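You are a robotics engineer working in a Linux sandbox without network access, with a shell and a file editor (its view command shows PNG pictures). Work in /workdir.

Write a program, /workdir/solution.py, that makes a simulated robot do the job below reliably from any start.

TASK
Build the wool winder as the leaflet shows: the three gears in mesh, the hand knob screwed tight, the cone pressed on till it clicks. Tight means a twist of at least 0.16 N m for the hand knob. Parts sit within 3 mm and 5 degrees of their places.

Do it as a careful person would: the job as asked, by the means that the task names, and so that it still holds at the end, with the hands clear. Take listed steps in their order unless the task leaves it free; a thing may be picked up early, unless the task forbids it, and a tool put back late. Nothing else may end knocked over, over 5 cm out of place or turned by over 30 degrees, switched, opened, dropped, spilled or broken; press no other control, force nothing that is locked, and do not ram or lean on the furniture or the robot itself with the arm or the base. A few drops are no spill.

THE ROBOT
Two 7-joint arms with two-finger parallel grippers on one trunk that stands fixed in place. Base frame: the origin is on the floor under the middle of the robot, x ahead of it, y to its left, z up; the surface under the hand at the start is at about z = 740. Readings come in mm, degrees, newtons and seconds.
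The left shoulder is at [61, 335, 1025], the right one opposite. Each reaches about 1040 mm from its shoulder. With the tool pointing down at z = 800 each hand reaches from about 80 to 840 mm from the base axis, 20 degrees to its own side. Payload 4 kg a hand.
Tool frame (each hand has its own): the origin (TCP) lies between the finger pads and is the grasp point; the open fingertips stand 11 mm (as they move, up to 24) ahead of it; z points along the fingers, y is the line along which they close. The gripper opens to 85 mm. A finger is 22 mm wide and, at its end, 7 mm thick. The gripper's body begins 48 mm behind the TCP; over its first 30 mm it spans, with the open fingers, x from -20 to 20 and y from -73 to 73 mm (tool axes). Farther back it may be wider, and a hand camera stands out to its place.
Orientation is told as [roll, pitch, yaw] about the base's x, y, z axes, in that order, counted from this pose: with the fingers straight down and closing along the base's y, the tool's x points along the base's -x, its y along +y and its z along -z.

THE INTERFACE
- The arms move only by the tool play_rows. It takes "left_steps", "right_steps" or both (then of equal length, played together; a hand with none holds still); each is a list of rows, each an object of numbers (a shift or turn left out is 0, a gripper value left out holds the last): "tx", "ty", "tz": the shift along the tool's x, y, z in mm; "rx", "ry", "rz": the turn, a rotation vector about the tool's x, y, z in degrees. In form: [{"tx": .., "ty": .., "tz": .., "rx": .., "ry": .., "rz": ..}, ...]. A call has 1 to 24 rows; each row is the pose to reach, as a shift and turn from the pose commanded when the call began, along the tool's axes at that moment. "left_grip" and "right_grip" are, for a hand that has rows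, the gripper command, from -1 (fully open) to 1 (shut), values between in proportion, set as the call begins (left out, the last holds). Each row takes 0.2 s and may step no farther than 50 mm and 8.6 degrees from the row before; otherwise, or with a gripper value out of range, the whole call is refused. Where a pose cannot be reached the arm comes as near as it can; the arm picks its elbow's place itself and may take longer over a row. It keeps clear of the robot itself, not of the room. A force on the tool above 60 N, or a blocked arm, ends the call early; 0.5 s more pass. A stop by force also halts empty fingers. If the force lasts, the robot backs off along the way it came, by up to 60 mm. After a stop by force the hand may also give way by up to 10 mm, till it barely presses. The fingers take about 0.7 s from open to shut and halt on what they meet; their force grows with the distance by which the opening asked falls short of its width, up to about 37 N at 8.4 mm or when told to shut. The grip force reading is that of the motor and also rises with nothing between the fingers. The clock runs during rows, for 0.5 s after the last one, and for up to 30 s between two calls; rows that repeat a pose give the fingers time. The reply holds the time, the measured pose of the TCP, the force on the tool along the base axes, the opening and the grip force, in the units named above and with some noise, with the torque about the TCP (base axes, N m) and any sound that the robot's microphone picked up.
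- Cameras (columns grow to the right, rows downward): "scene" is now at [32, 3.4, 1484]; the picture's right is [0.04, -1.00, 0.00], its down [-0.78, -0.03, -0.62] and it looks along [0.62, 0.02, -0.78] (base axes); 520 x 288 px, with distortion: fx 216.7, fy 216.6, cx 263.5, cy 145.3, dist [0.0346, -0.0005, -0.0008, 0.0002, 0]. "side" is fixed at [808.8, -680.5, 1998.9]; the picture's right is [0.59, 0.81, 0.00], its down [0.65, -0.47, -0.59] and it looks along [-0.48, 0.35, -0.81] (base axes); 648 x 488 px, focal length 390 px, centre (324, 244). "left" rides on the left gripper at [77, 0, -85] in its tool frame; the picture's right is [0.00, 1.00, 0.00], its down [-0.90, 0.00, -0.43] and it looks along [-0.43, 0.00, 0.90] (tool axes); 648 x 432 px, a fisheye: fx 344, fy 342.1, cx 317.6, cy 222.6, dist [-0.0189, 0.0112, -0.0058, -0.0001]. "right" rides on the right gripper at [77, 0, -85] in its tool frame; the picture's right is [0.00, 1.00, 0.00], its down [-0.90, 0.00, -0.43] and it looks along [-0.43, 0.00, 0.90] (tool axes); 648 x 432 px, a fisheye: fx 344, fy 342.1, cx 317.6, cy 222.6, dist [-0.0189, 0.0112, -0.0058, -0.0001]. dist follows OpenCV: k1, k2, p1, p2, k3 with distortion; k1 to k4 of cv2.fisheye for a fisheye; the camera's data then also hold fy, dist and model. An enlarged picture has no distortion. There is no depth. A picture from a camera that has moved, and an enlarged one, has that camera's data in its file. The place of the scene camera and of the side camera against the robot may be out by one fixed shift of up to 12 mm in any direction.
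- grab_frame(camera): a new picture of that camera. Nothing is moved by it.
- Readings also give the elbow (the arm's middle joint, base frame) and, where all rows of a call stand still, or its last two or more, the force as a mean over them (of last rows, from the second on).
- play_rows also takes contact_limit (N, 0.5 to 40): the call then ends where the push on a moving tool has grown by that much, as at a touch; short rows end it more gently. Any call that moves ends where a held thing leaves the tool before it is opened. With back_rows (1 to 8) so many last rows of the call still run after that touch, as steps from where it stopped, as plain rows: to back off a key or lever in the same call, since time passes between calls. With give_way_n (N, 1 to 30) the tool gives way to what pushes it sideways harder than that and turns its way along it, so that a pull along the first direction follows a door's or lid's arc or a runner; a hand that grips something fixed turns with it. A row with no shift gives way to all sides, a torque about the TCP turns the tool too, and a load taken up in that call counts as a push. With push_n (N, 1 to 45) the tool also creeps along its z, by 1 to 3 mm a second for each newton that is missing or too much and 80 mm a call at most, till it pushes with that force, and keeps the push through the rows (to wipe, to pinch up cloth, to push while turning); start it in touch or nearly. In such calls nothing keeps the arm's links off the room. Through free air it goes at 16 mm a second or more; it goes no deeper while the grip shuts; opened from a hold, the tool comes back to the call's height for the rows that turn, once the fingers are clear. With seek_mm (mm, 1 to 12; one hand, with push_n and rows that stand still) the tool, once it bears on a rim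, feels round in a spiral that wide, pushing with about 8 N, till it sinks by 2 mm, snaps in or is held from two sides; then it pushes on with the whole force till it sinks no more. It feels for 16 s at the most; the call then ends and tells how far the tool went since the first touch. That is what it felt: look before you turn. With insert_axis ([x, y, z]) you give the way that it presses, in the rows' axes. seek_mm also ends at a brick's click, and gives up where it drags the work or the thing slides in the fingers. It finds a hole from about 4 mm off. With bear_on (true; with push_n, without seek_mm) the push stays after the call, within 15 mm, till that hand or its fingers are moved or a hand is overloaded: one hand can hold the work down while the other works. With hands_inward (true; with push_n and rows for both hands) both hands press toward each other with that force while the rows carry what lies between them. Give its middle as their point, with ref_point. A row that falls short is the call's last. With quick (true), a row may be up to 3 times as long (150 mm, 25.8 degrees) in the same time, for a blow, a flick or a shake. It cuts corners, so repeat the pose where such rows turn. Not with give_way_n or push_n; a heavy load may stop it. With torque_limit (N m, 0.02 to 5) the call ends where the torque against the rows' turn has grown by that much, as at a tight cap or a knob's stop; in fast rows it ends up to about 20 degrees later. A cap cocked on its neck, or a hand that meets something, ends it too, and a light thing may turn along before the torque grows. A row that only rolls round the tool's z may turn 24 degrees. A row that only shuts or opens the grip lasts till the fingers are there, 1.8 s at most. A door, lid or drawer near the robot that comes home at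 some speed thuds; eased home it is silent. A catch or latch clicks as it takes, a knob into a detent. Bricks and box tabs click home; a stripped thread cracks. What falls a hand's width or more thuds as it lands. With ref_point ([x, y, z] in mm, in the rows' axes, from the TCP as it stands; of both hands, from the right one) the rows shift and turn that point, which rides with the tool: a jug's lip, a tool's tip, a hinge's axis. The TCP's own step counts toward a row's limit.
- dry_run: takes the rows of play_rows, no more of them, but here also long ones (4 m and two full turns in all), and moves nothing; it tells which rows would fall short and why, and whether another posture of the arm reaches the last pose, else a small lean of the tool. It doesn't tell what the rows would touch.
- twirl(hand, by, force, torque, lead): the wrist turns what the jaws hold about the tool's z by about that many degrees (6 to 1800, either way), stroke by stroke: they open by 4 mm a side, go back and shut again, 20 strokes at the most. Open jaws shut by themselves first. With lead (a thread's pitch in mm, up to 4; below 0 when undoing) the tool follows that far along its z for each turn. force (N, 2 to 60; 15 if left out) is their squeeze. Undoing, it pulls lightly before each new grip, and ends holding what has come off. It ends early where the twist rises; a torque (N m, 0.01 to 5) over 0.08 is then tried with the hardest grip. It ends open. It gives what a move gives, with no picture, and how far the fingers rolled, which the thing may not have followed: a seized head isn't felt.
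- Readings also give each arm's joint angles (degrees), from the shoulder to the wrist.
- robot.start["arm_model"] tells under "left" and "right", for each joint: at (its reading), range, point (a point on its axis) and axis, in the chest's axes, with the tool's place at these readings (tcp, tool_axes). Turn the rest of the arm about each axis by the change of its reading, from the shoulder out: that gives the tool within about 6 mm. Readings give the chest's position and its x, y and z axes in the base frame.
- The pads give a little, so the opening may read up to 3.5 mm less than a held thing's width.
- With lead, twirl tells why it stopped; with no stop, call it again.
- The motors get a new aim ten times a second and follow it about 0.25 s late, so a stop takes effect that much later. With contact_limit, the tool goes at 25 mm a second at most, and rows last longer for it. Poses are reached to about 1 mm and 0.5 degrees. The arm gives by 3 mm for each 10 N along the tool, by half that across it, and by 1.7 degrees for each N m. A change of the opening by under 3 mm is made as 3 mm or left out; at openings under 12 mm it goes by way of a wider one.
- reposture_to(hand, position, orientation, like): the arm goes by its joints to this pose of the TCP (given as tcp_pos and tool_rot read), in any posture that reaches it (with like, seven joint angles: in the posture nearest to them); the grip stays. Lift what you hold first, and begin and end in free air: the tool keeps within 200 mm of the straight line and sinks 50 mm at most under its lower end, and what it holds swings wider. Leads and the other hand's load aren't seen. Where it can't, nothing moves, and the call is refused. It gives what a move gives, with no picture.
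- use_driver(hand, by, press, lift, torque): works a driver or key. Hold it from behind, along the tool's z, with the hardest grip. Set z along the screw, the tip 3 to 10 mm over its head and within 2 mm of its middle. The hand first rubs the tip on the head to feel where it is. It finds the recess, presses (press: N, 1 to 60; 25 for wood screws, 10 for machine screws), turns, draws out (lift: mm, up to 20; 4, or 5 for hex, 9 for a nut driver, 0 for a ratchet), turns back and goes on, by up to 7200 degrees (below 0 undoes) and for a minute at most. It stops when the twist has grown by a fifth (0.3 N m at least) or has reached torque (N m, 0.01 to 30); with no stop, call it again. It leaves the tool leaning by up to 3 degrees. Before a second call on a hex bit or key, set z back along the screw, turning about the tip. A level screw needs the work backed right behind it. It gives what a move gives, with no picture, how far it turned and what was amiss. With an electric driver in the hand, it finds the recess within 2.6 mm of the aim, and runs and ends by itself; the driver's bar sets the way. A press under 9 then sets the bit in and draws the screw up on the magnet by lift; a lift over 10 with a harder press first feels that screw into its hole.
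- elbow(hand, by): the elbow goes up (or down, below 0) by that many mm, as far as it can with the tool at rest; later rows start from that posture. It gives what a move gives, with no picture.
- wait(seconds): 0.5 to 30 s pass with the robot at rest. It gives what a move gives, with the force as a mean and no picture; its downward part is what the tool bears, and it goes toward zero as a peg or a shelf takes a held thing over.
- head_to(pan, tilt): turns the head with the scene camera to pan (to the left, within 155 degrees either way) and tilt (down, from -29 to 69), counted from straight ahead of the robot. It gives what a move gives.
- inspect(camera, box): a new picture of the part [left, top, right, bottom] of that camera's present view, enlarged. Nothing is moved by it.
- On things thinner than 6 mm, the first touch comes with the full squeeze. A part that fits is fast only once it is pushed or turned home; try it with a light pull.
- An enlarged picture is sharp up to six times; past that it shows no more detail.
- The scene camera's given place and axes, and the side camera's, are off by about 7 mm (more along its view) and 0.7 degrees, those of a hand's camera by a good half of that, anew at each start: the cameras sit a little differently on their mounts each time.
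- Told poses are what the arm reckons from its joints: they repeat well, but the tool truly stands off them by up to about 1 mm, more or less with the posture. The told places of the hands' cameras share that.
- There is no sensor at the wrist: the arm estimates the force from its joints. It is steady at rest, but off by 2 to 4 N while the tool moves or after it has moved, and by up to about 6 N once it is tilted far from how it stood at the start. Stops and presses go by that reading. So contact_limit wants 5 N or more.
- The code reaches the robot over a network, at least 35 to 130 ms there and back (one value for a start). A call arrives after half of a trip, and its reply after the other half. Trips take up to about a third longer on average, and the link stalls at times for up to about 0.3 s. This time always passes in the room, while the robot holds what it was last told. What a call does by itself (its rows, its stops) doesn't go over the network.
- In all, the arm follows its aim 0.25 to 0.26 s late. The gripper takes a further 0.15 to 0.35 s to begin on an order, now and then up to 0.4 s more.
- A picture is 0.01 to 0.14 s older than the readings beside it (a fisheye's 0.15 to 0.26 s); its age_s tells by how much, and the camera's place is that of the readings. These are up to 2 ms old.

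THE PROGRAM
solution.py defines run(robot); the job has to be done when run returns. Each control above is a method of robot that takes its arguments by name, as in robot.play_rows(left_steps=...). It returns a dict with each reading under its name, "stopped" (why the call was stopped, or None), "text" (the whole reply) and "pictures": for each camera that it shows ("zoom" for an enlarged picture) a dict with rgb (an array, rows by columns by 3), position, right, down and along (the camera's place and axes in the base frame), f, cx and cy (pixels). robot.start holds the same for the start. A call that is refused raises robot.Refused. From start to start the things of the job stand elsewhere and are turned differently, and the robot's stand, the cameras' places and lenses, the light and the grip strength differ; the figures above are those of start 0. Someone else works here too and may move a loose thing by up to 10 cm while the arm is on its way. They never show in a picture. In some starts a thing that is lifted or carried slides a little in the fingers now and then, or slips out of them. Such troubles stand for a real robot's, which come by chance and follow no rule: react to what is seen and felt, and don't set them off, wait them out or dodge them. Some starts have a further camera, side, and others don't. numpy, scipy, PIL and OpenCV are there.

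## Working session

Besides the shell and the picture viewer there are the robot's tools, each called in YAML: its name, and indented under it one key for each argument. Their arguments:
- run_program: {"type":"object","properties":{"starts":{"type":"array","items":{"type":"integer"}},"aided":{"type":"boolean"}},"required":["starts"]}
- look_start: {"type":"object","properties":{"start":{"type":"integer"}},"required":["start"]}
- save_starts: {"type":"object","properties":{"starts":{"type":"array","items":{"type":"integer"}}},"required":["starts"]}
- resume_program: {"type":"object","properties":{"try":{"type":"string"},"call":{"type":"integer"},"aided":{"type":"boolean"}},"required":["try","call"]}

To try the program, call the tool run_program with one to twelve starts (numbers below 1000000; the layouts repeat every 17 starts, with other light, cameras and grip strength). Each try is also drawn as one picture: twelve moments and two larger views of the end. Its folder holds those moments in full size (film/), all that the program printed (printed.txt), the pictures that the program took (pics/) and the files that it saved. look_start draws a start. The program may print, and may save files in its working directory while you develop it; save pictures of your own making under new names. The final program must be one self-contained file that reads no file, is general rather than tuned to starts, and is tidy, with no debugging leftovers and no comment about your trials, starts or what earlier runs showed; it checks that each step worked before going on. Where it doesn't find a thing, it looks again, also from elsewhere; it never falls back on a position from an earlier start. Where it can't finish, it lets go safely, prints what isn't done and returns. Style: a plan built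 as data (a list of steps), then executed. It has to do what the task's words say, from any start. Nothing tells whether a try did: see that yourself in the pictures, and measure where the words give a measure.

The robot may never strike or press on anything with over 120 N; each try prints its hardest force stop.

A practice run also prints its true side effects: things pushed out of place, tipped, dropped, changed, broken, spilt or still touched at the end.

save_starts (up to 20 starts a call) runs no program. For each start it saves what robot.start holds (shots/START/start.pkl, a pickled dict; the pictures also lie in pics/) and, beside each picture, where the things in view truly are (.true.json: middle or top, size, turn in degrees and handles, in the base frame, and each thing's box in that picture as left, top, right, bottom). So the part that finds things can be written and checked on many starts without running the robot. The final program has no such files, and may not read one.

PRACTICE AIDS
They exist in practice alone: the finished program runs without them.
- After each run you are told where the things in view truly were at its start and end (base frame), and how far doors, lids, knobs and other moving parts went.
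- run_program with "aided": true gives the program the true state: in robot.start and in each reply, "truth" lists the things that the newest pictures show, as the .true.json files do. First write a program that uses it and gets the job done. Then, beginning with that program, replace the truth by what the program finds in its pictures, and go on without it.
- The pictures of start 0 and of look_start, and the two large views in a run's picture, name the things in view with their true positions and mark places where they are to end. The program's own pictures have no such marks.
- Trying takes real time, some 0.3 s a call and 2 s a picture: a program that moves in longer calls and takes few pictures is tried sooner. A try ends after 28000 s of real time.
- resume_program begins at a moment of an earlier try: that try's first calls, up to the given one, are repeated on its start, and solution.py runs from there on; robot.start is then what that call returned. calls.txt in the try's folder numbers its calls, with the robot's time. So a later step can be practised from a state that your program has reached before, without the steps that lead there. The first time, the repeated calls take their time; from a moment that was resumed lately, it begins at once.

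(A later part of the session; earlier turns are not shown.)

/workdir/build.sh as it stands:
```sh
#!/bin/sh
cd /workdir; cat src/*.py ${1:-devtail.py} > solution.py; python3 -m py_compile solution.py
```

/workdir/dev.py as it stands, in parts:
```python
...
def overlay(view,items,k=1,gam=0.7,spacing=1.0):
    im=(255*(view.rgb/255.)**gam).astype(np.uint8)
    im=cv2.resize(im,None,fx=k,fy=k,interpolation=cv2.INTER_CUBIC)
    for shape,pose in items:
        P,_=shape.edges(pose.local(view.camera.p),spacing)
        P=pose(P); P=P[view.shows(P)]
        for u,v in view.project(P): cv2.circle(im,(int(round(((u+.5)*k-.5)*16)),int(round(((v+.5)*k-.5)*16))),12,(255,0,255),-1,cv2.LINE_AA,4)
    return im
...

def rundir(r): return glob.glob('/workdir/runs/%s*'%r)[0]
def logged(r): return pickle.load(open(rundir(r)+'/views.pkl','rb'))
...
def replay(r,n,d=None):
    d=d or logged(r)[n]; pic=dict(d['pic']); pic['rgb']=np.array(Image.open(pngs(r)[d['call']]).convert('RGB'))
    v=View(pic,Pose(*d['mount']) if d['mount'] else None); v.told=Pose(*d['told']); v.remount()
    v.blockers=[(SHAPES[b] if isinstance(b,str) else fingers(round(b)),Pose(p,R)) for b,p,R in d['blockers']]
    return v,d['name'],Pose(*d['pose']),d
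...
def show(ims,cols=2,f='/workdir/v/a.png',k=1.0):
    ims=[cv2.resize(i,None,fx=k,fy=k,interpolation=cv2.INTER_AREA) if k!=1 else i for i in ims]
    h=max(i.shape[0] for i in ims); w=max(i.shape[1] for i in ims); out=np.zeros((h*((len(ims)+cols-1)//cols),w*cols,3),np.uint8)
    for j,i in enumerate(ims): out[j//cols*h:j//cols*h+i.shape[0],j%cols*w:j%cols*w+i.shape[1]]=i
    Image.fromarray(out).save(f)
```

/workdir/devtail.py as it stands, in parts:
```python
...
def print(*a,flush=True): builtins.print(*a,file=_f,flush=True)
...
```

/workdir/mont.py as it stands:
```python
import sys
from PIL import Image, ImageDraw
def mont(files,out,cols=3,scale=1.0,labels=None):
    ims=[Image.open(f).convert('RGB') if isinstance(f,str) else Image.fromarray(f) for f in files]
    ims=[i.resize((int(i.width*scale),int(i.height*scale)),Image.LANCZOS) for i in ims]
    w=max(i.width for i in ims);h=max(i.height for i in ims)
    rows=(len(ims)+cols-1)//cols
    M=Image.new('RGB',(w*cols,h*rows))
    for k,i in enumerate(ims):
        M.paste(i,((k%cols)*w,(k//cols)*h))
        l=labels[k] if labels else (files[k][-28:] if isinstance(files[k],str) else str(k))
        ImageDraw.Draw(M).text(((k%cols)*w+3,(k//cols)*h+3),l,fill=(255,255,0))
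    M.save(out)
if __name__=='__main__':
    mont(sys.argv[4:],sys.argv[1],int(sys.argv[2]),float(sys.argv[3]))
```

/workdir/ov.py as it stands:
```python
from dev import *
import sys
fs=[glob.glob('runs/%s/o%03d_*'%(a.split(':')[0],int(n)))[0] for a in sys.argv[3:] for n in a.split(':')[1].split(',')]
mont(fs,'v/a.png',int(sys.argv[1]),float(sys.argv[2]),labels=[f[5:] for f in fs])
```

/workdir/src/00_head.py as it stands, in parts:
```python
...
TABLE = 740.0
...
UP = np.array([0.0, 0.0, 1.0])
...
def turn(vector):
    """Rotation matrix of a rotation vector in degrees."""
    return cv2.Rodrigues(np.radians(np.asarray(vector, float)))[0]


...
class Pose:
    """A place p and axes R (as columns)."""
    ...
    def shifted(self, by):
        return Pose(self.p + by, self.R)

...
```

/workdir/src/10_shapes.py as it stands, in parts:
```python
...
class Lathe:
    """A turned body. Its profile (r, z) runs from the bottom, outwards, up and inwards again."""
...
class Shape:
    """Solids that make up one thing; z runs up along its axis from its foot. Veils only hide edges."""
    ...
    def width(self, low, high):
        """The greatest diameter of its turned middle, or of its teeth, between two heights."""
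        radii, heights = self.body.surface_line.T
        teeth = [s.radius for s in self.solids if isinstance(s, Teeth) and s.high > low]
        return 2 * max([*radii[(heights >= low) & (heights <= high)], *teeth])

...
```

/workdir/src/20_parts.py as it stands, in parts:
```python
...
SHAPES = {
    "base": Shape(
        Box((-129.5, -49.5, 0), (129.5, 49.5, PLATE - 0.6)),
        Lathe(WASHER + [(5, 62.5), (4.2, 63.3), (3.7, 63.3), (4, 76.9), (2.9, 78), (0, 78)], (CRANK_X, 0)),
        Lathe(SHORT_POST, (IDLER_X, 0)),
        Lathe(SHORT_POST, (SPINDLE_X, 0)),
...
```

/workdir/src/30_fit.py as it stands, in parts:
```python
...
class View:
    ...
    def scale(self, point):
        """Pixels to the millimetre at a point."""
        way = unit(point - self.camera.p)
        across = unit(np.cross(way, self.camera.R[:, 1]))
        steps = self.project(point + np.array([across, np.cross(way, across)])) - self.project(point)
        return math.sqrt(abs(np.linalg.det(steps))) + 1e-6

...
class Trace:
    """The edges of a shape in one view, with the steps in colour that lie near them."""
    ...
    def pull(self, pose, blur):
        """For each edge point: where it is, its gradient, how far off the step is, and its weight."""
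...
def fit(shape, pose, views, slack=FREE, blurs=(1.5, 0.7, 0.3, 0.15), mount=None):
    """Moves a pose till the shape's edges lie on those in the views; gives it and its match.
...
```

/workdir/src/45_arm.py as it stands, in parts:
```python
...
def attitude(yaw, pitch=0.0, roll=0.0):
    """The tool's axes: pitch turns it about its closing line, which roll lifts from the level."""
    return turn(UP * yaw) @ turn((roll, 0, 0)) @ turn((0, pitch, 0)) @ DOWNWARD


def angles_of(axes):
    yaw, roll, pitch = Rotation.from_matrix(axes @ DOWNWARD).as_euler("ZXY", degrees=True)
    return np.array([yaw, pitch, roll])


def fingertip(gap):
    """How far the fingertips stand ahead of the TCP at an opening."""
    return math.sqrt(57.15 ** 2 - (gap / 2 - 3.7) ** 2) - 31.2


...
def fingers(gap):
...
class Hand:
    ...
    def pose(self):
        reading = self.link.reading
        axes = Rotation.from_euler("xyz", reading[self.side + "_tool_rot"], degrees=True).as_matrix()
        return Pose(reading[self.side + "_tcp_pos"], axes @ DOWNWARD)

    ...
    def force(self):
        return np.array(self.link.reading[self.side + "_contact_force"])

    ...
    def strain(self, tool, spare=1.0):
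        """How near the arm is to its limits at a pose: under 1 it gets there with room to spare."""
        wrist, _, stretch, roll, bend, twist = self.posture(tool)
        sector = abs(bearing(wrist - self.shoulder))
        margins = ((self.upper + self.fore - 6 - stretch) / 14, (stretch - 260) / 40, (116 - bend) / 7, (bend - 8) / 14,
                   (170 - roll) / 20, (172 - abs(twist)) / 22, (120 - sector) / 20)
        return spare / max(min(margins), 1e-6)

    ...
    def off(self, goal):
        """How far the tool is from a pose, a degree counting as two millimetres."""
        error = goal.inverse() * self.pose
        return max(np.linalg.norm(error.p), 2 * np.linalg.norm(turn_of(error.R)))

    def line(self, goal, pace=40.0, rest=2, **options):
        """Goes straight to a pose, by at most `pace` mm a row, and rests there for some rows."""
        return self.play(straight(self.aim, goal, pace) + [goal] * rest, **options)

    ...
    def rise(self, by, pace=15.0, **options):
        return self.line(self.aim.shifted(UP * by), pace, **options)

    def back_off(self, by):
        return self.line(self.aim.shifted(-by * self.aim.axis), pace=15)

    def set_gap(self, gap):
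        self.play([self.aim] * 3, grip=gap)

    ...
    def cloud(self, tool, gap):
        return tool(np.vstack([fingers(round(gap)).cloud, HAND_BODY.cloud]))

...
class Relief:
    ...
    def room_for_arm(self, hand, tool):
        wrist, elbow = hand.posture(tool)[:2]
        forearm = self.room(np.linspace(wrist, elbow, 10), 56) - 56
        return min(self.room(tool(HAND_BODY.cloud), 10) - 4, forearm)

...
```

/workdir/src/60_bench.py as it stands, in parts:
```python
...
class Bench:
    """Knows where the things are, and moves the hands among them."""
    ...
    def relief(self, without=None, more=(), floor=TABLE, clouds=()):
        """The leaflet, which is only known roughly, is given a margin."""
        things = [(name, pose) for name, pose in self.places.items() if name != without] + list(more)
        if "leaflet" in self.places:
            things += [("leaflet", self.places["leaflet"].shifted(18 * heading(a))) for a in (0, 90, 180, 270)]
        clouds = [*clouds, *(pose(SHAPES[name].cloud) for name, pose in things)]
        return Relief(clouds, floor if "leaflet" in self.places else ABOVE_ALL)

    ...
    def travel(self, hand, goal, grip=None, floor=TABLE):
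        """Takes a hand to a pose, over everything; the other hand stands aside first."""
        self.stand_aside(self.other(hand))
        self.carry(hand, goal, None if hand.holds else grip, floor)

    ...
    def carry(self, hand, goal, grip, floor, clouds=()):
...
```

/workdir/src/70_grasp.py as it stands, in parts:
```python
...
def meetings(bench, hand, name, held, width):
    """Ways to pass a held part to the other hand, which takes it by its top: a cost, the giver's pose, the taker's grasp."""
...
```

View /workdir/v/a.png

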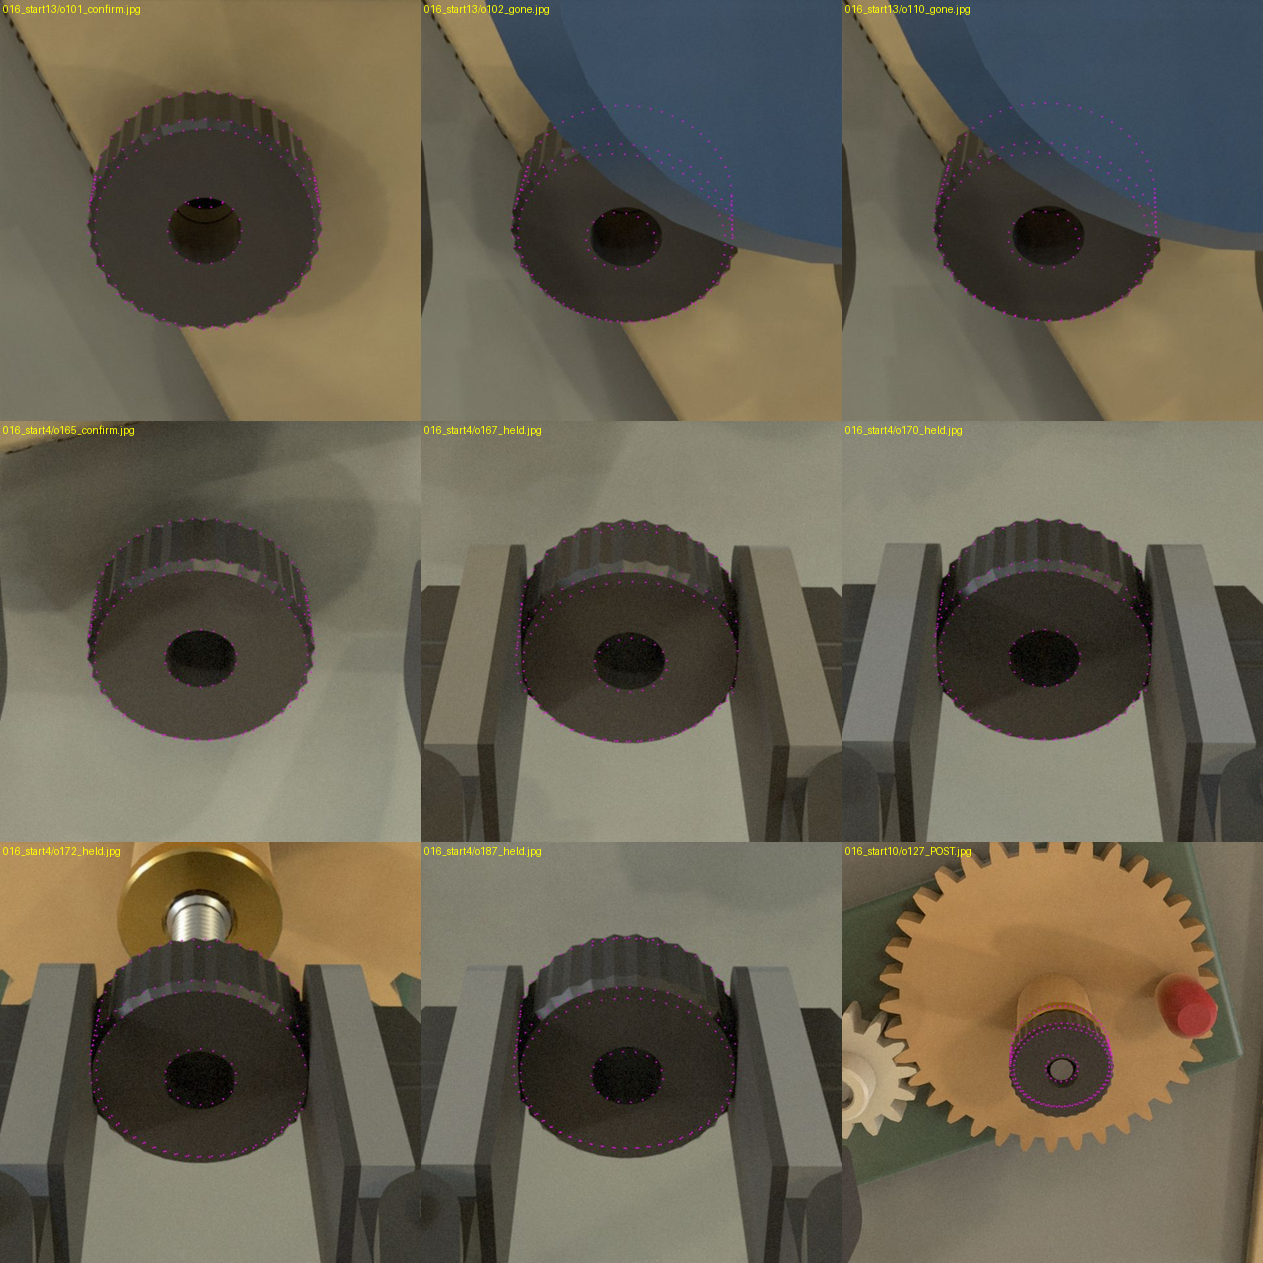

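```bash
cd /workdir; cat > exptail.py <<'E'

np.set_printoptions(precision=2, suppress=True, linewidth=200)
def log(*a, view=None): pass
def run(robot):
    b=Bench(robot); L,R=b.hands
    b.places['leaflet']=Pose((1000,0,740),turn(UP*-90))
    for h in (L,R):
      for gap,lean in ((0,0),(14,0),(26,0),(40,0),(60,0),(85,0),(14,25),(14,-25),(14,45),(14,60),(26,60))[:11 if h is L else 3]:
        ax=attitude(180,lean); 
        tip=np.array([400,100 if h is L else -100,TABLE])
        tool=Pose(tip-ax[:,2]*fingertip(gap),ax)
        low=tool(fingers(gap).cloud)[:,2].min()-TABLE
        tool=tool.shifted(-UP*low)
        if b.relief().room_for_arm(h,tool)<0 or h.strain(tool,0.5)>1:
            ax=attitude(0,lean); tool=Pose(tip-ax[:,2]*fingertip(gap),ax); tool=tool.shifted(-UP*(tool(fingers(gap).cloud)[:,2].min()-TABLE))
        try:
            b.travel(h,tool.shifted(UP*25),gap)
            h.line(tool.shifted(UP*4),pace=8,grip=gap,rest=4)
            out=[]
            for d in (2,0,-2,-4,-6):
                h.line(tool.shifted(UP*d),pace=2,rest=4)
                out.append((d,round(h.pose(fingers(round(h.gap)).cloud)[:,2].min()-TABLE,2),round(h.force[2],1)))
            print(h.side,gap,lean,round(h.gap,1),'tcp',round(h.pose.p[2]-TABLE,2),[tuple(map(float,o)) for o in out])
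            h.rise(40)
        except Trouble as t: print(gap,lean,t)
    for name,tips in (('idler gear',19),('hand knob',14)):
        shape=SHAPES[name]; width=shape.width(0,tips)
        held=Pose(UP*(fingertip(width)-tips))
        ways=meetings(b,L,name,held,width); print(name,len(ways))
        _,tool,g=ways[0]
        print(tool.p,angles_of(tool.R),g.tool.p,angles_of(g.tool.R))
        b.travel(L,tool,width)
        b.carry(R,g.tool.shifted(-100*g.tool.axis),g.opening,TABLE+30,[L.cloud(L.pose,L.gap)])
        for back in (60,45,30,15,5,0):
            goal=g.tool.shifted(-back*g.tool.axis)
            s=R.line(goal,pace=8,contact_limit=8,rest=3)
            print(back,s,round(R.off(goal),1),round(L.off(tool),1),R.force,L.force,[l for l in b.link.reading['text'].splitlines() if 'short' in l or 'clear' in l or 'reach' in l])
        R.set_gap(g.width); print(R.gap,R.force,L.force)
        robot.grab_frame(camera='right'); robot.grab_frame(camera='scene')
        R.back_off(100)
E
./build.sh exptail.py
```

```text
(no output)
```

run_program:
  starts: [17]
  aided: true

```text
start 17: the program ran to its end; ended at 336 s after 161 calls; force stops 0; side effects: none; picture: runs/017_start17/film.png
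truly, at the start (base frame, mm): winder base middle [567.0, -51.0, 779.0], turned 41.0 degrees; large crank gear middle [701.0, 245.0, 769.0], turned 144.0 degrees; idler gear middle [555.0, 306.0, 759.0], turned 108.0 degrees; spindle gear middle [586.0, 195.0, 778.0], turned 18.0 degrees; thrust ring middle [655.0, -406.0, 757.0], turned -84.0 degrees; platter middle [650.0, -288.0, 758.0], turned 22.0 degrees; yarn guide middle [725.0, -404.0, 790.0], turned -84.0 degrees; hand knob middle [475.0, -365.0, 748.0], turned 139.0 degrees; winding cone middle [510.0, -284.0, 760.0], turned 85.0 degrees; gear board middle [640.0, 205.0, 744.0], turned -90.0 degrees; winder parts board middle [649.0, -351.0, 752.0], turned -84.0 degrees
truly, at the end (base frame, mm): winder base middle [567.0, -51.0, 779.0], turned 41.0 degrees; large crank gear middle [701.0, 245.0, 769.0], turned 144.0 degrees; idler gear middle [555.0, 306.0, 759.0], turned 108.0 degrees; spindle gear middle [586.0, 195.0, 778.0], turned 18.0 degrees; thrust ring middle [655.0, -406.0, 757.0], turned -84.0 degrees; platter middle [650.0, -288.0, 758.0], turned 22.0 degrees; yarn guide middle [725.0, -404.0, 790.0], turned -84.0 degrees; hand knob middle [475.0, -365.0, 748.0], turned 139.0 degrees; winding cone middle [510.0, -284.0, 760.0], turned 85.0 degrees; gear board middle [640.0, 205.0, 744.0], turned -90.0 degrees; winder parts board middle [649.0, -351.0, 752.0], turned -84.0 degrees; wool winder leaflet middle [915.0, -17.0, 873.0], turned -88.0 degrees
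9.6)]
left 14 0 14.1 tcp 24.1 [(2.0, 2.13, 0.3), (0.0, 0.23, 0.1), (-2.0, -1.67, -0.1), (-4.0, -1.75, 3.9), (-6.0, -1.75, 8.5)]
left 26 0 25.8 tcp 23.7 [(2.0, 2.29, -0.6), (0.0, 0.39, -0.4), (-2.0, -1.51, -0.2), (-4.0, -1.49, 4.0), (-6.0, -1.49, 8.7)]
left 40 0 40.3 tcp 22.3 [(2.0, 1.8, 0.2), (0.0, 0.0, 0.5), (-2.0, -1.2, 3.0), (-4.0, -1.28, 7.9), (-6.0, -1.28, 12.4)]
left 60 0 60.8 tcp 18.5 [(2.0, 2.24, -0.1), (0.0, 0.04, 0.8), (-2.0, -0.74, 3.0), (-4.0, -0.84, 7.3), (-6.0, -0.84, 11.7)]
left 85 0 85.5 tcp 10.5 [(2.0, 1.92, 0.1), (0.0, -0.08, 0.7), (-2.0, -0.16, 4.8), (-4.0, 0.21, 9.8), (-6.0, 0.19, 14.3)]
left 14 25 14.1 tcp 26.5 [(2.0, 1.65, 1.7), (0.0, -0.15, 1.3), (-2.0, -1.55, 2.3), (-4.0, -1.63, 6.1), (-6.0, -1.63, 11.4)]
left 14 -25 14.1 tcp 26.3 [(2.0, 2.03, -0.4), (0.0, 0.33, -0.7), (-2.0, -1.77, -0.3), (-4.0, -1.84, 4.0), (-6.0, -1.82, 8.3)]
left 14 45 14.1 tcp 24.6 [(2.0, 1.66, -0.8), (0.0, -0.24, -0.8), (-2.0, -1.42, 1.7), (-4.0, -1.4, 4.3), (-6.0, -1.38, 8.5)]
left 14 60 14.1 tcp 21.3 [(2.0, 1.85, -1.6), (0.0, 0.25, -1.7), (-2.0, -1.01, 1.2), (-4.0, -0.95, 5.6), (-6.0, -1.02, 10.0)]
left 26 60 25.8 tcp 21.1 [(2.0, 2.27, -2.0), (0.0, 0.27, -2.1), (-2.0, -0.88, 0.5), (-4.0, -0.82, 4.9), (-6.0, -0.89, 9.2)]
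right 0 0 0.0 tcp 23.9 [(2.0, 2.14, 0.0), (0.0, 0.44, 2.3), (-2.0, -1.56, 1.4), (-4.0, -1.94, 3.9), (-6.0, -1.93, 9.6)]
right 14 0 14.1 tcp 24.3 [(2.0, 1.9, 1.3), (0.0, 0.0, 1.8), (-2.0, -1.57, 1.6), (-4.0, -1.58, 5.2), (-6.0, -1.55, 9.9)]
right 26 0 25.8 tcp 23.7 [(2.0, 2.36, -0.4), (0.0, 0.06, -1.3), (-2.0, -1.42, 2.6), (-4.0, -1.52, 5.6), (-6.0, -1.54, 10.2)]
idler gear 46
[500.    15.85 895.22] [-90. -90.  45.] [500.   -26.6  895.22] [ 90. -90.  45.]
60 None 0.4 0.8 [ 0.7 -4.4  2.1] [ 1.4 -2.6 -2.2] []
45 None 0.7 0.8 [-0.8 -3.7  1.4] [ 1.4 -2.5 -2.1] []
30 None 0.4 0.8 [ 0.2 -1.2  3.2] [ 1.3 -2.6 -2.1] []
15 None 0.4 0.8 [ 2.5 -4.2  2.9] [ 1.3 -2.4 -2.1] []
5 None 0.4 0.8 [ 0.9 -2.8  0.9] [ 1.3 -2.6 -2.2] []
0 None 0.4 0.8 [ 1.7 -3.6  4. ] [ 1.4 -2.7 -2.2] []
20.1 [ 1.7 -3.6  4. ] [ 1.5 -2.6 -2.2]
hand knob 46
[500.    19.03 895.22] [-90. -90.  45.] [500.   -21.03 895.22] [ 90. -90.  45.]
60 None 0.8 0.8 [ 0.4 -3.6  2.5] [ 2.  -2.3 -3.3] []
45 None 0.9 0.7 [ 1.1 -3.8  2.5] [ 1.9 -2.3 -3.1] []
30 None 0.7 0.7 [ 2.2 -2.2  2.6] [ 2.  -2.3 -3.3] []
15 None 0.7 0.8 [ 1.1 -2.   2.4] [ 2.  -2.5 -3.2] []
5 None 1.4 0.7 [ 2.2 -4.   3.3] [ 1.9 -2.3 -3.2] []
0 None 1.6 0.8 [ 1.4 -2.2  4.9] [ 2.  -2.3 -3.3] []
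28.1 [ 1.4 -2.2  4.9] [ 2.  -2.3 -3.3]
```

```bash
cd /workdir; python3 - <<'E'
from dev import *
from collections import Counter
C=Counter()
for r in sorted(glob.glob('runs/01[456]_start*')):
    if not glob.glob(r+'/views.pkl'): continue
    V=pickle.load(open(r+'/views.pkl','rb'))
    for n,d in V.items(): C[d['name'],d['what']]+=1
print(sorted(C.items()))
print([d['truth'] for d in V.values() if d['name']=='yarn guide'][0])
E
python3 ov.py 3 0.65 016_start0:52,138,139,141,147,182 016_start7:183,313,316
```

```text
[(('base', 'base'), 126), (('crank gear', 'POST'), 13), (('crank gear', 'confirm'), 26), (('crank gear', 'held'), 39), (('crank gear', 'spot'), 13), (('hand knob', 'POST'), 10), (('hand knob', 'confirm'), 49), (('hand knob', 'gone'), 18), (('hand knob', 'held'), 41), (('hand knob', 'spot'), 206), (('idler gear', 'POST'), 13), (('idler gear', 'confirm'), 34), (('idler gear', 'gone'), 1), (('idler gear', 'held'), 43), (('idler gear', 'spot'), 17), (('platter', 'POST'), 9), (('platter', 'confirm'), 18), (('platter', 'held'), 27), (('platter', 'spot'), 13), (('spindle gear', 'POST'), 12), (('spindle gear', 'confirm'), 35), (('spindle gear', 'held'), 45), (('spindle gear', 'spot'), 39), (('thrust ring', 'POST'), 10), (('thrust ring', 'confirm'), 32), (('thrust ring', 'gone'), 2), (('thrust ring', 'held'), 32), (('thrust ring', 'spot'), 99), (('winding cone', 'POST'), 41), (('winding cone', 'confirm'), 84), (('winding cone', 'held'), 28), (('winding cone', 'spot'), 14), (('yarn guide', 'POST'), 43), (('yarn guide', 'confirm'), 104), (('yarn guide', 'gone'), 14), (('yarn guide', 'held'), 132), (('yarn guide', 'spot'), 90)]
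{'name': 'yarn guide', 'centre': [657.0, -305.0, 790.0], 'size': [22.0, 21.0, 83.0], 'yaw': -97.0, 'tilt': 0, 'foot_top_z': [749.0, 832.0]}
```

View /workdir/v/a.png

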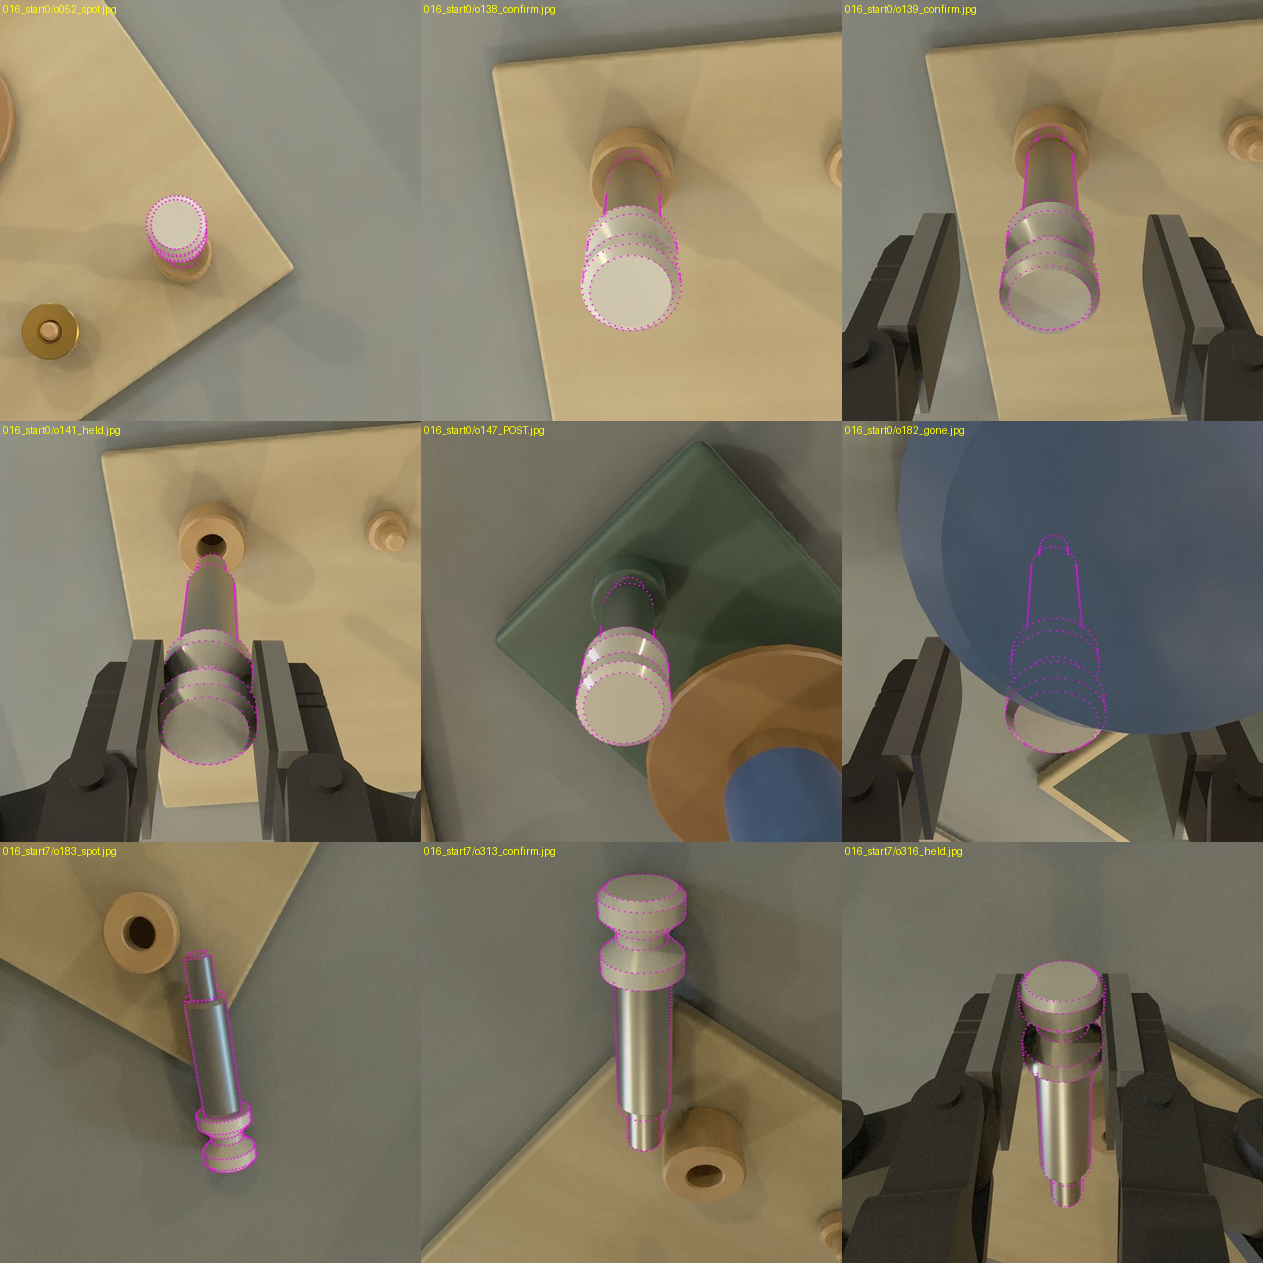

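```bash
cd /workdir; cat > t.py <<'E'
from dev import *
for r in ('016_start3','016_start7','016_start14','016_start8','016_start4','016_start13'):
    V=logged(r)
    print(r,[(n,d['what'],round(Pose(*d['pose']).tilt)) for n,d in V.items() if d['name']=='yarn guide' and d['truth'] and (d['what']=='held' or np.linalg.norm(Pose(*d['pose'])(UP*41.5)-d['truth']['centre'])<6)][:14])
ims=[]
for n in (313,314,183):
    v,nm,p,d=replay('016_start7',n); print(v.rgb.shape,v.scale(p(UP*40)),d['truth'])
    ims.append((255*(v.rgb/255.)**.7).astype(np.uint8))
show(ims[:2],2)
E
python3 t.py
```

```text
016_start3 [(53, 'spot', 87), (153, 'confirm', 86), (154, 'confirm', 86), (156, 'held', 120), (158, 'held', 124), (159, 'held', 126), (160, 'held', 126), (162, 'POST', 0), (164, 'confirm', 1), (165, 'confirm', 1), (170, 'POST', 1), (172, 'confirm', 1), (173, 'confirm', 1), (180, 'POST', 1)]
016_start7 [(57, 'spot', 96), (174, 'spot', 97), (183, 'spot', 97), (212, 'spot', 97), (221, 'spot', 97), (248, 'spot', 96), (257, 'spot', 98), (284, 'spot', 96), (311, 'spot', 98), (313, 'confirm', 95), (314, 'confirm', 95), (316, 'held', 90), (397, 'held', 95), (399, 'confirm', 86)]
016_start14 [(70, 'spot', 66)]
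016_start8 [(56, 'spot', 0), (139, 'confirm', 0), (140, 'confirm', 0), (142, 'held', 180), (144, 'held', 179), (145, 'held', 180), (146, 'held', 180), (153, 'held', 178), (155, 'held', 178), (156, 'held', 178), (160, 'POST', 0), (162, 'confirm', 0), (163, 'confirm', 1), (170, 'POST', 1)]
016_start4 [(70, 'spot', 0), (248, 'confirm', 0), (249, 'confirm', 0), (252, 'held', 148), (254, 'held', 148), (255, 'held', 148), (258, 'held', 148), (259, 'held', 148), (260, 'held', 148), (261, 'held', 148), (264, 'held', 148), (265, 'held', 148), (266, 'held', 148), (269, 'held', 148)]
016_start13 [(57, 'spot', 9), (252, 'confirm', 0), (253, 'confirm', 0), (255, 'held', 179), (257, 'held', 179), (258, 'held', 179), (262, 'POST', 0), (264, 'confirm', 1), (265, 'confirm', 0), (273, 'held', 179), (274, 'held', 179), (281, 'held', 177), (282, 'held', 177), (283, 'held', 177)]
(648, 648, 3) 5.620892248061842 {'name': 'yarn guide', 'centre': [705.0, -314.0, 755.0], 'size': [22.0, 21.0, 83.0], 'yaw': 23.0, 'tilt': 96, 'foot_top_z': [737.0, 773.0]}
(648, 648, 3) 5.583679972085432 {'name': 'yarn guide', 'centre': [705.0, -314.0, 755.0], 'size': [22.0, 21.0, 83.0], 'yaw': 23.0, 'tilt': 96, 'foot_top_z': [737.0, 773.0]}
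(648, 648, 3) 4.078043475775069 {'name': 'yarn guide', 'centre': [705.0, -314.0, 755.0], 'size': [22.0, 21.0, 83.0], 'yaw': 23.0, 'tilt': 96, 'foot_top_z': [737.0, 773.0]}
```

View /workdir/v/a.png

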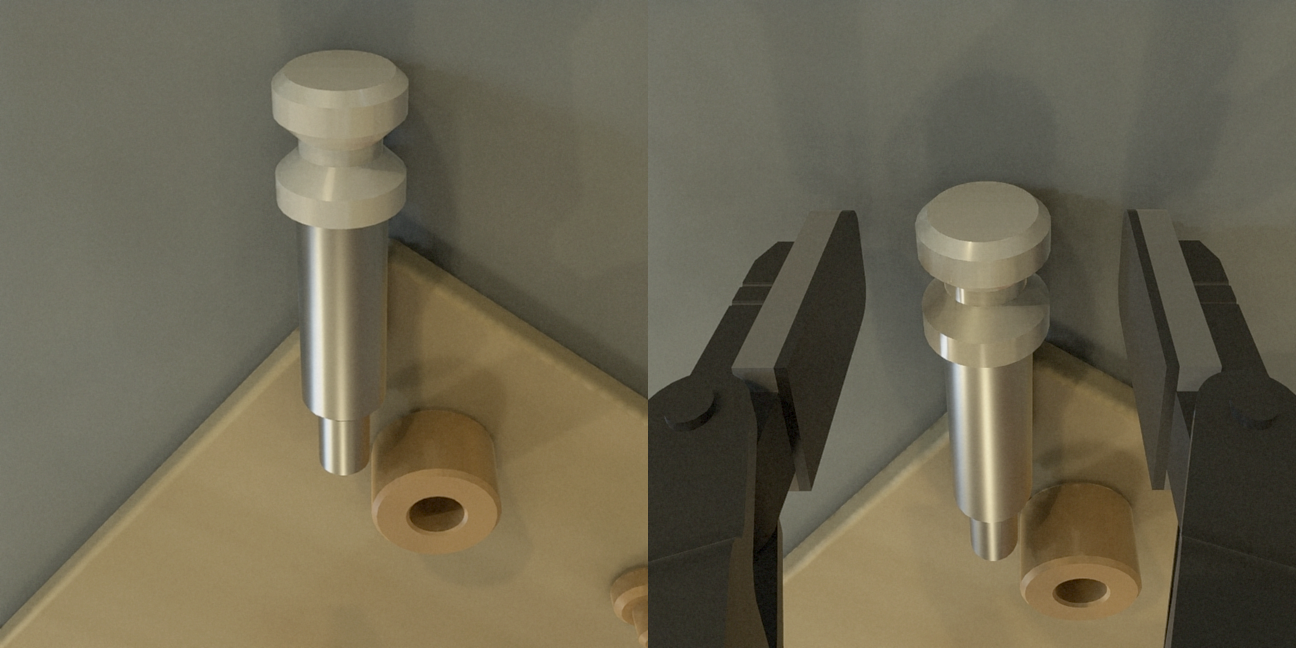

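```bash
cd /workdir; cat > prof.py <<'E'
from dev import *
def multi(profile,items,fixed=(),blurs=(0.6,0.5,0.4,0.3,0.3,0.2,0.2,0.15,0.15,0.15),ties=()):
    profile=np.array(profile,float); m=len(profile); poses=[p for v,p in items]
    for blur in blurs:
        shape=Shape(Lathe(profile)); H=np.eye(2*m)*8; g=np.zeros(2*m); ms=[]
        for j,c in fixed: H[2*j+c,2*j+c]=1e8
        for j in range(m):
            if profile[j,0]==0: H[2*j,2*j]=1e8
        for j in range(m-1):
            for c in (0,1):
                if abs(profile[j,c]-profile[j+1,c])<1e-3:
                    r=np.zeros(2*m); r[2*j+c]=1; r[2*j+2+c]=-1; H+=1e7*np.outer(r,r)
        for k,(v,_) in enumerate(items):
            poses[k],mt=fit(shape,poses[k],[v],(2,2,2,2,2,2),(blur,)); pose=poses[k]; ms.append(mt)
            t=Trace(v,shape,pose,max(3*blur,1)); W,G,gap,w=t.pull(pose,blur); Gl=G@pose.R
            J=np.zeros((len(gap),2*m)); A,B=profile[:-1],profile[1:]; d=B-A
            for i,q in enumerate(t.points):
                r=math.hypot(*q[:2]); u=np.r_[q[:2]/r,0]; x=np.array([r,q[2]])
                f=np.clip(((x-A)*d).sum(1)/(d*d).sum(1),0,1); j=np.linalg.norm(A+f[:,None]*d-x,axis=1).argmin()
                for jj,ww in ((j,1-f[j]),(j+1,f[j])): J[i,2*jj]+=ww*Gl[i]@u; J[i,2*jj+1]+=ww*Gl[i,2]
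            P=np.c_[G,np.radians(np.cross(W-pose.p,G))]; Hp=P.T@(P*w[:,None])+np.eye(6)*.25; X=J.T@(P*w[:,None])
            H+=J.T@(J*w[:,None])-X@np.linalg.solve(Hp,X.T); g+=J.T@(gap*w)-X@np.linalg.solve(Hp,P.T@(gap*w))
        profile=profile+np.linalg.solve(H,g).reshape(-1,2)*1.3
        profile=profile.round(3)
    print([tuple(x) for x in profile.round(2).tolist()]); print(np.round(ms,2),np.mean(ms))
    return Shape(Lathe(profile)),poses
def items(spec):
    out=[]
    for a in spec.split():
        r,ns=a.split(':')
        for n in ns.split(','):
            v,nm,p,d=replay('016_start'+r if len(r)<3 else r,int(n)); out.append((v,p,d))
    return out
if __name__=='__main__':
    I=items('7:57,183,212,311,313,314,316,399 3:53,153,154,156,162,165 4:248,249,252 8:140,142')
    pr=[(0,0),(3.8,0),(4.7,1),(4.7,15),(7.5,15),(7.5,60),(11,60),(11,65),(6.8,69),(6.8,72),(11,76),(11,81),(9,83),(0,83)]
    s,P=multi(pr,[(v,p) for v,p,d in I],fixed=[(0,1),(13,1)])
    print([np.round(p(UP*41.5)-d['truth']['centre'],0).tolist() for p,(v,_,d) in zip(P,I) if d['what']!='held'])
    show([overlay(I[k][0],[(s,P[k])]) for k in (1,4,5,9,10,14)],3,k=0.7)
E
python3 prof.py
```

```text
[(0.0, 0.0), (3.78, 0.0), (5.04, 1.16), (5.04, 16.5), (7.98, 16.5), (7.98, 59.92), (10.99, 59.92), (10.99, 64.98), (7.0, 68.97), (7.0, 71.94), (10.96, 75.93), (10.97, 80.96), (8.97, 83.0), (-0.0, 83.0)]
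[0.62 0.61 0.38 0.54 0.75 0.69 0.68 0.76 0.67 0.76 0.77 0.79 0.84 0.67 0.72 0.61 0.41 0.67 0.62] 0.6595152007509167
[[-0.0, 1.0, 0.0], [-0.0, 0.0, 0.0], [-0.0, -1.0, -2.0], [-0.0, 1.0, 1.0], [-0.0, 0.0, 1.0], [0.0, -0.0, 0.0], [0.0, 1.0, 0.0], [1.0, -0.0, 2.0], [1.0, -1.0, 1.0], [0.0, -0.0, 1.0], [1.0, 0.0, 1.0], [1.0, 1.0, 1.0], [0.0, -1.0, 1.0], [1.0, -1.0, 1.0], [1.0, -0.0, 1.0]]
```

View /workdir/v/a.png

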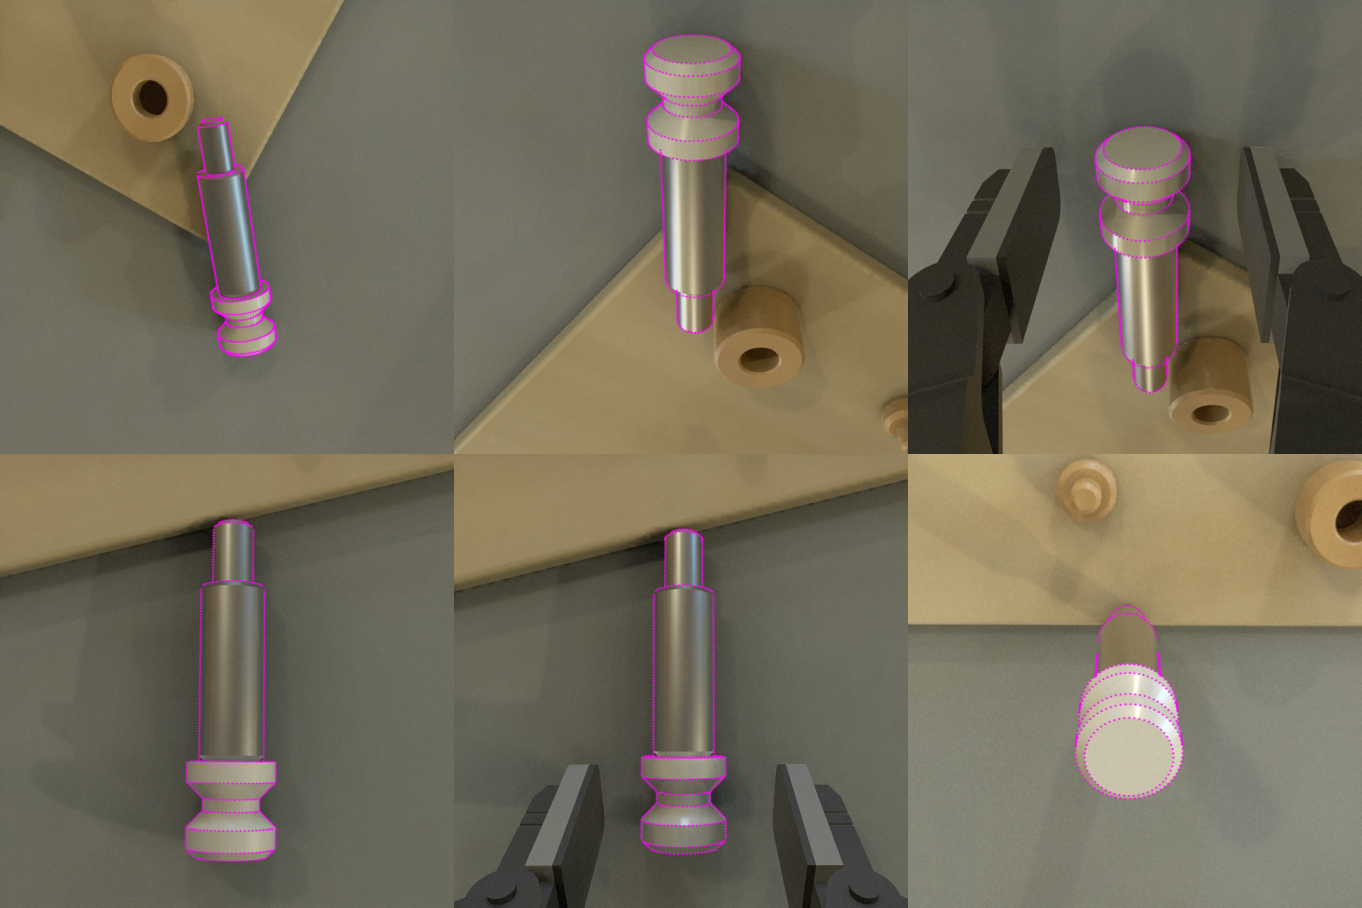

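```bash
cd /workdir; cat > t.py <<'E'
from prof import *
def pick(name,whats,k,tol=4,runs=None):
    out=[]
    for r in runs or sorted(glob.glob('runs/016_start*/views.pkl')):
        r=r.split('/')[1]; V=logged(r+'/'); c={}
        for n,d in V.items():
            if d['name']==name and d['what'] in whats and c.get(d['what'],0)<k and d['truth'] and (d['what']=='held' or np.linalg.norm(Pose(*d['pose'])(SHAPES[name].middle)-d['truth']['centre'])<tol):
                c[d['what']]=c.get(d['what'],0)+1; v,nm,p,d=replay(r+'/',n,d); out.append((v,p,d))
    return out
if __name__=='__main__':
    I=pick('winding cone',('spot','confirm','held'),1); print(len(I),I[0][2]['truth'])
    pr=[(7.3, 0.9), (8.6, 0), (17, 0), (18.2, 1), (13.5, 81), (15, 87), (12, 90), (0, 90)]
    s,P=multi(pr,[(v,p) for v,p,d in I],fixed=[(1,1),(7,1)])
    print([np.round(p(UP*45)-d['truth']['centre'],0).tolist() for p,(v,_,d) in zip(P,I) if d['what']!='held'])
    show([overlay(I[k][0],[(s,P[k])],spacing=2) for k in (0,1,2,3,4,7)],3,k=0.7)
E
sed -i "s#def rundir(r): return glob.glob('/workdir/runs/%s\*'%r)\[0\]#def rundir(r): return (glob.glob('/workdir/runs/%s'%r.rstrip('/')) or glob.glob('/workdir/runs/%s*'%r))[0]#" dev.py; python3 t.py; cp t.py pickv.py
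```

```text
23 {'name': 'winding cone', 'centre': [510.0, -284.0, 760.0], 'size': [36.0, 36.0, 90.0], 'yaw': 85.0, 'tilt': 87, 'foot_top_z': [739.0, 782.0]}
[(7.22, 1.0), (8.4, 0.0), (16.86, 0.0), (18.52, 0.88), (13.58, 80.58), (14.88, 86.96), (11.88, 90.0), (-0.0, 90.0)]
[0.67 0.7  0.69 0.67 0.73 0.61 0.6  0.69 0.79 0.6  0.68 0.73 0.71 0.78 0.62 0.63 0.71 0.64 0.67 0.71 0.48 0.68 0.7 ] 0.6740931117678342
[[0.0, 0.0, 0.0], [1.0, -1.0, -0.0], [1.0, 0.0, 2.0], [1.0, -1.0, 2.0], [-1.0, -0.0, -2.0], [1.0, 1.0, 0.0], [-0.0, -1.0, 1.0], [1.0, -1.0, 1.0], [-1.0, 0.0, 1.0], [-1.0, 1.0, -0.0], [0.0, 0.0, 1.0], [-0.0, 0.0, 0.0], [-1.0, 1.0, 1.0], [-0.0, -0.0, 0.0], [1.0, -1.0, -0.0], [-0.0, 1.0, 0.0]]
```

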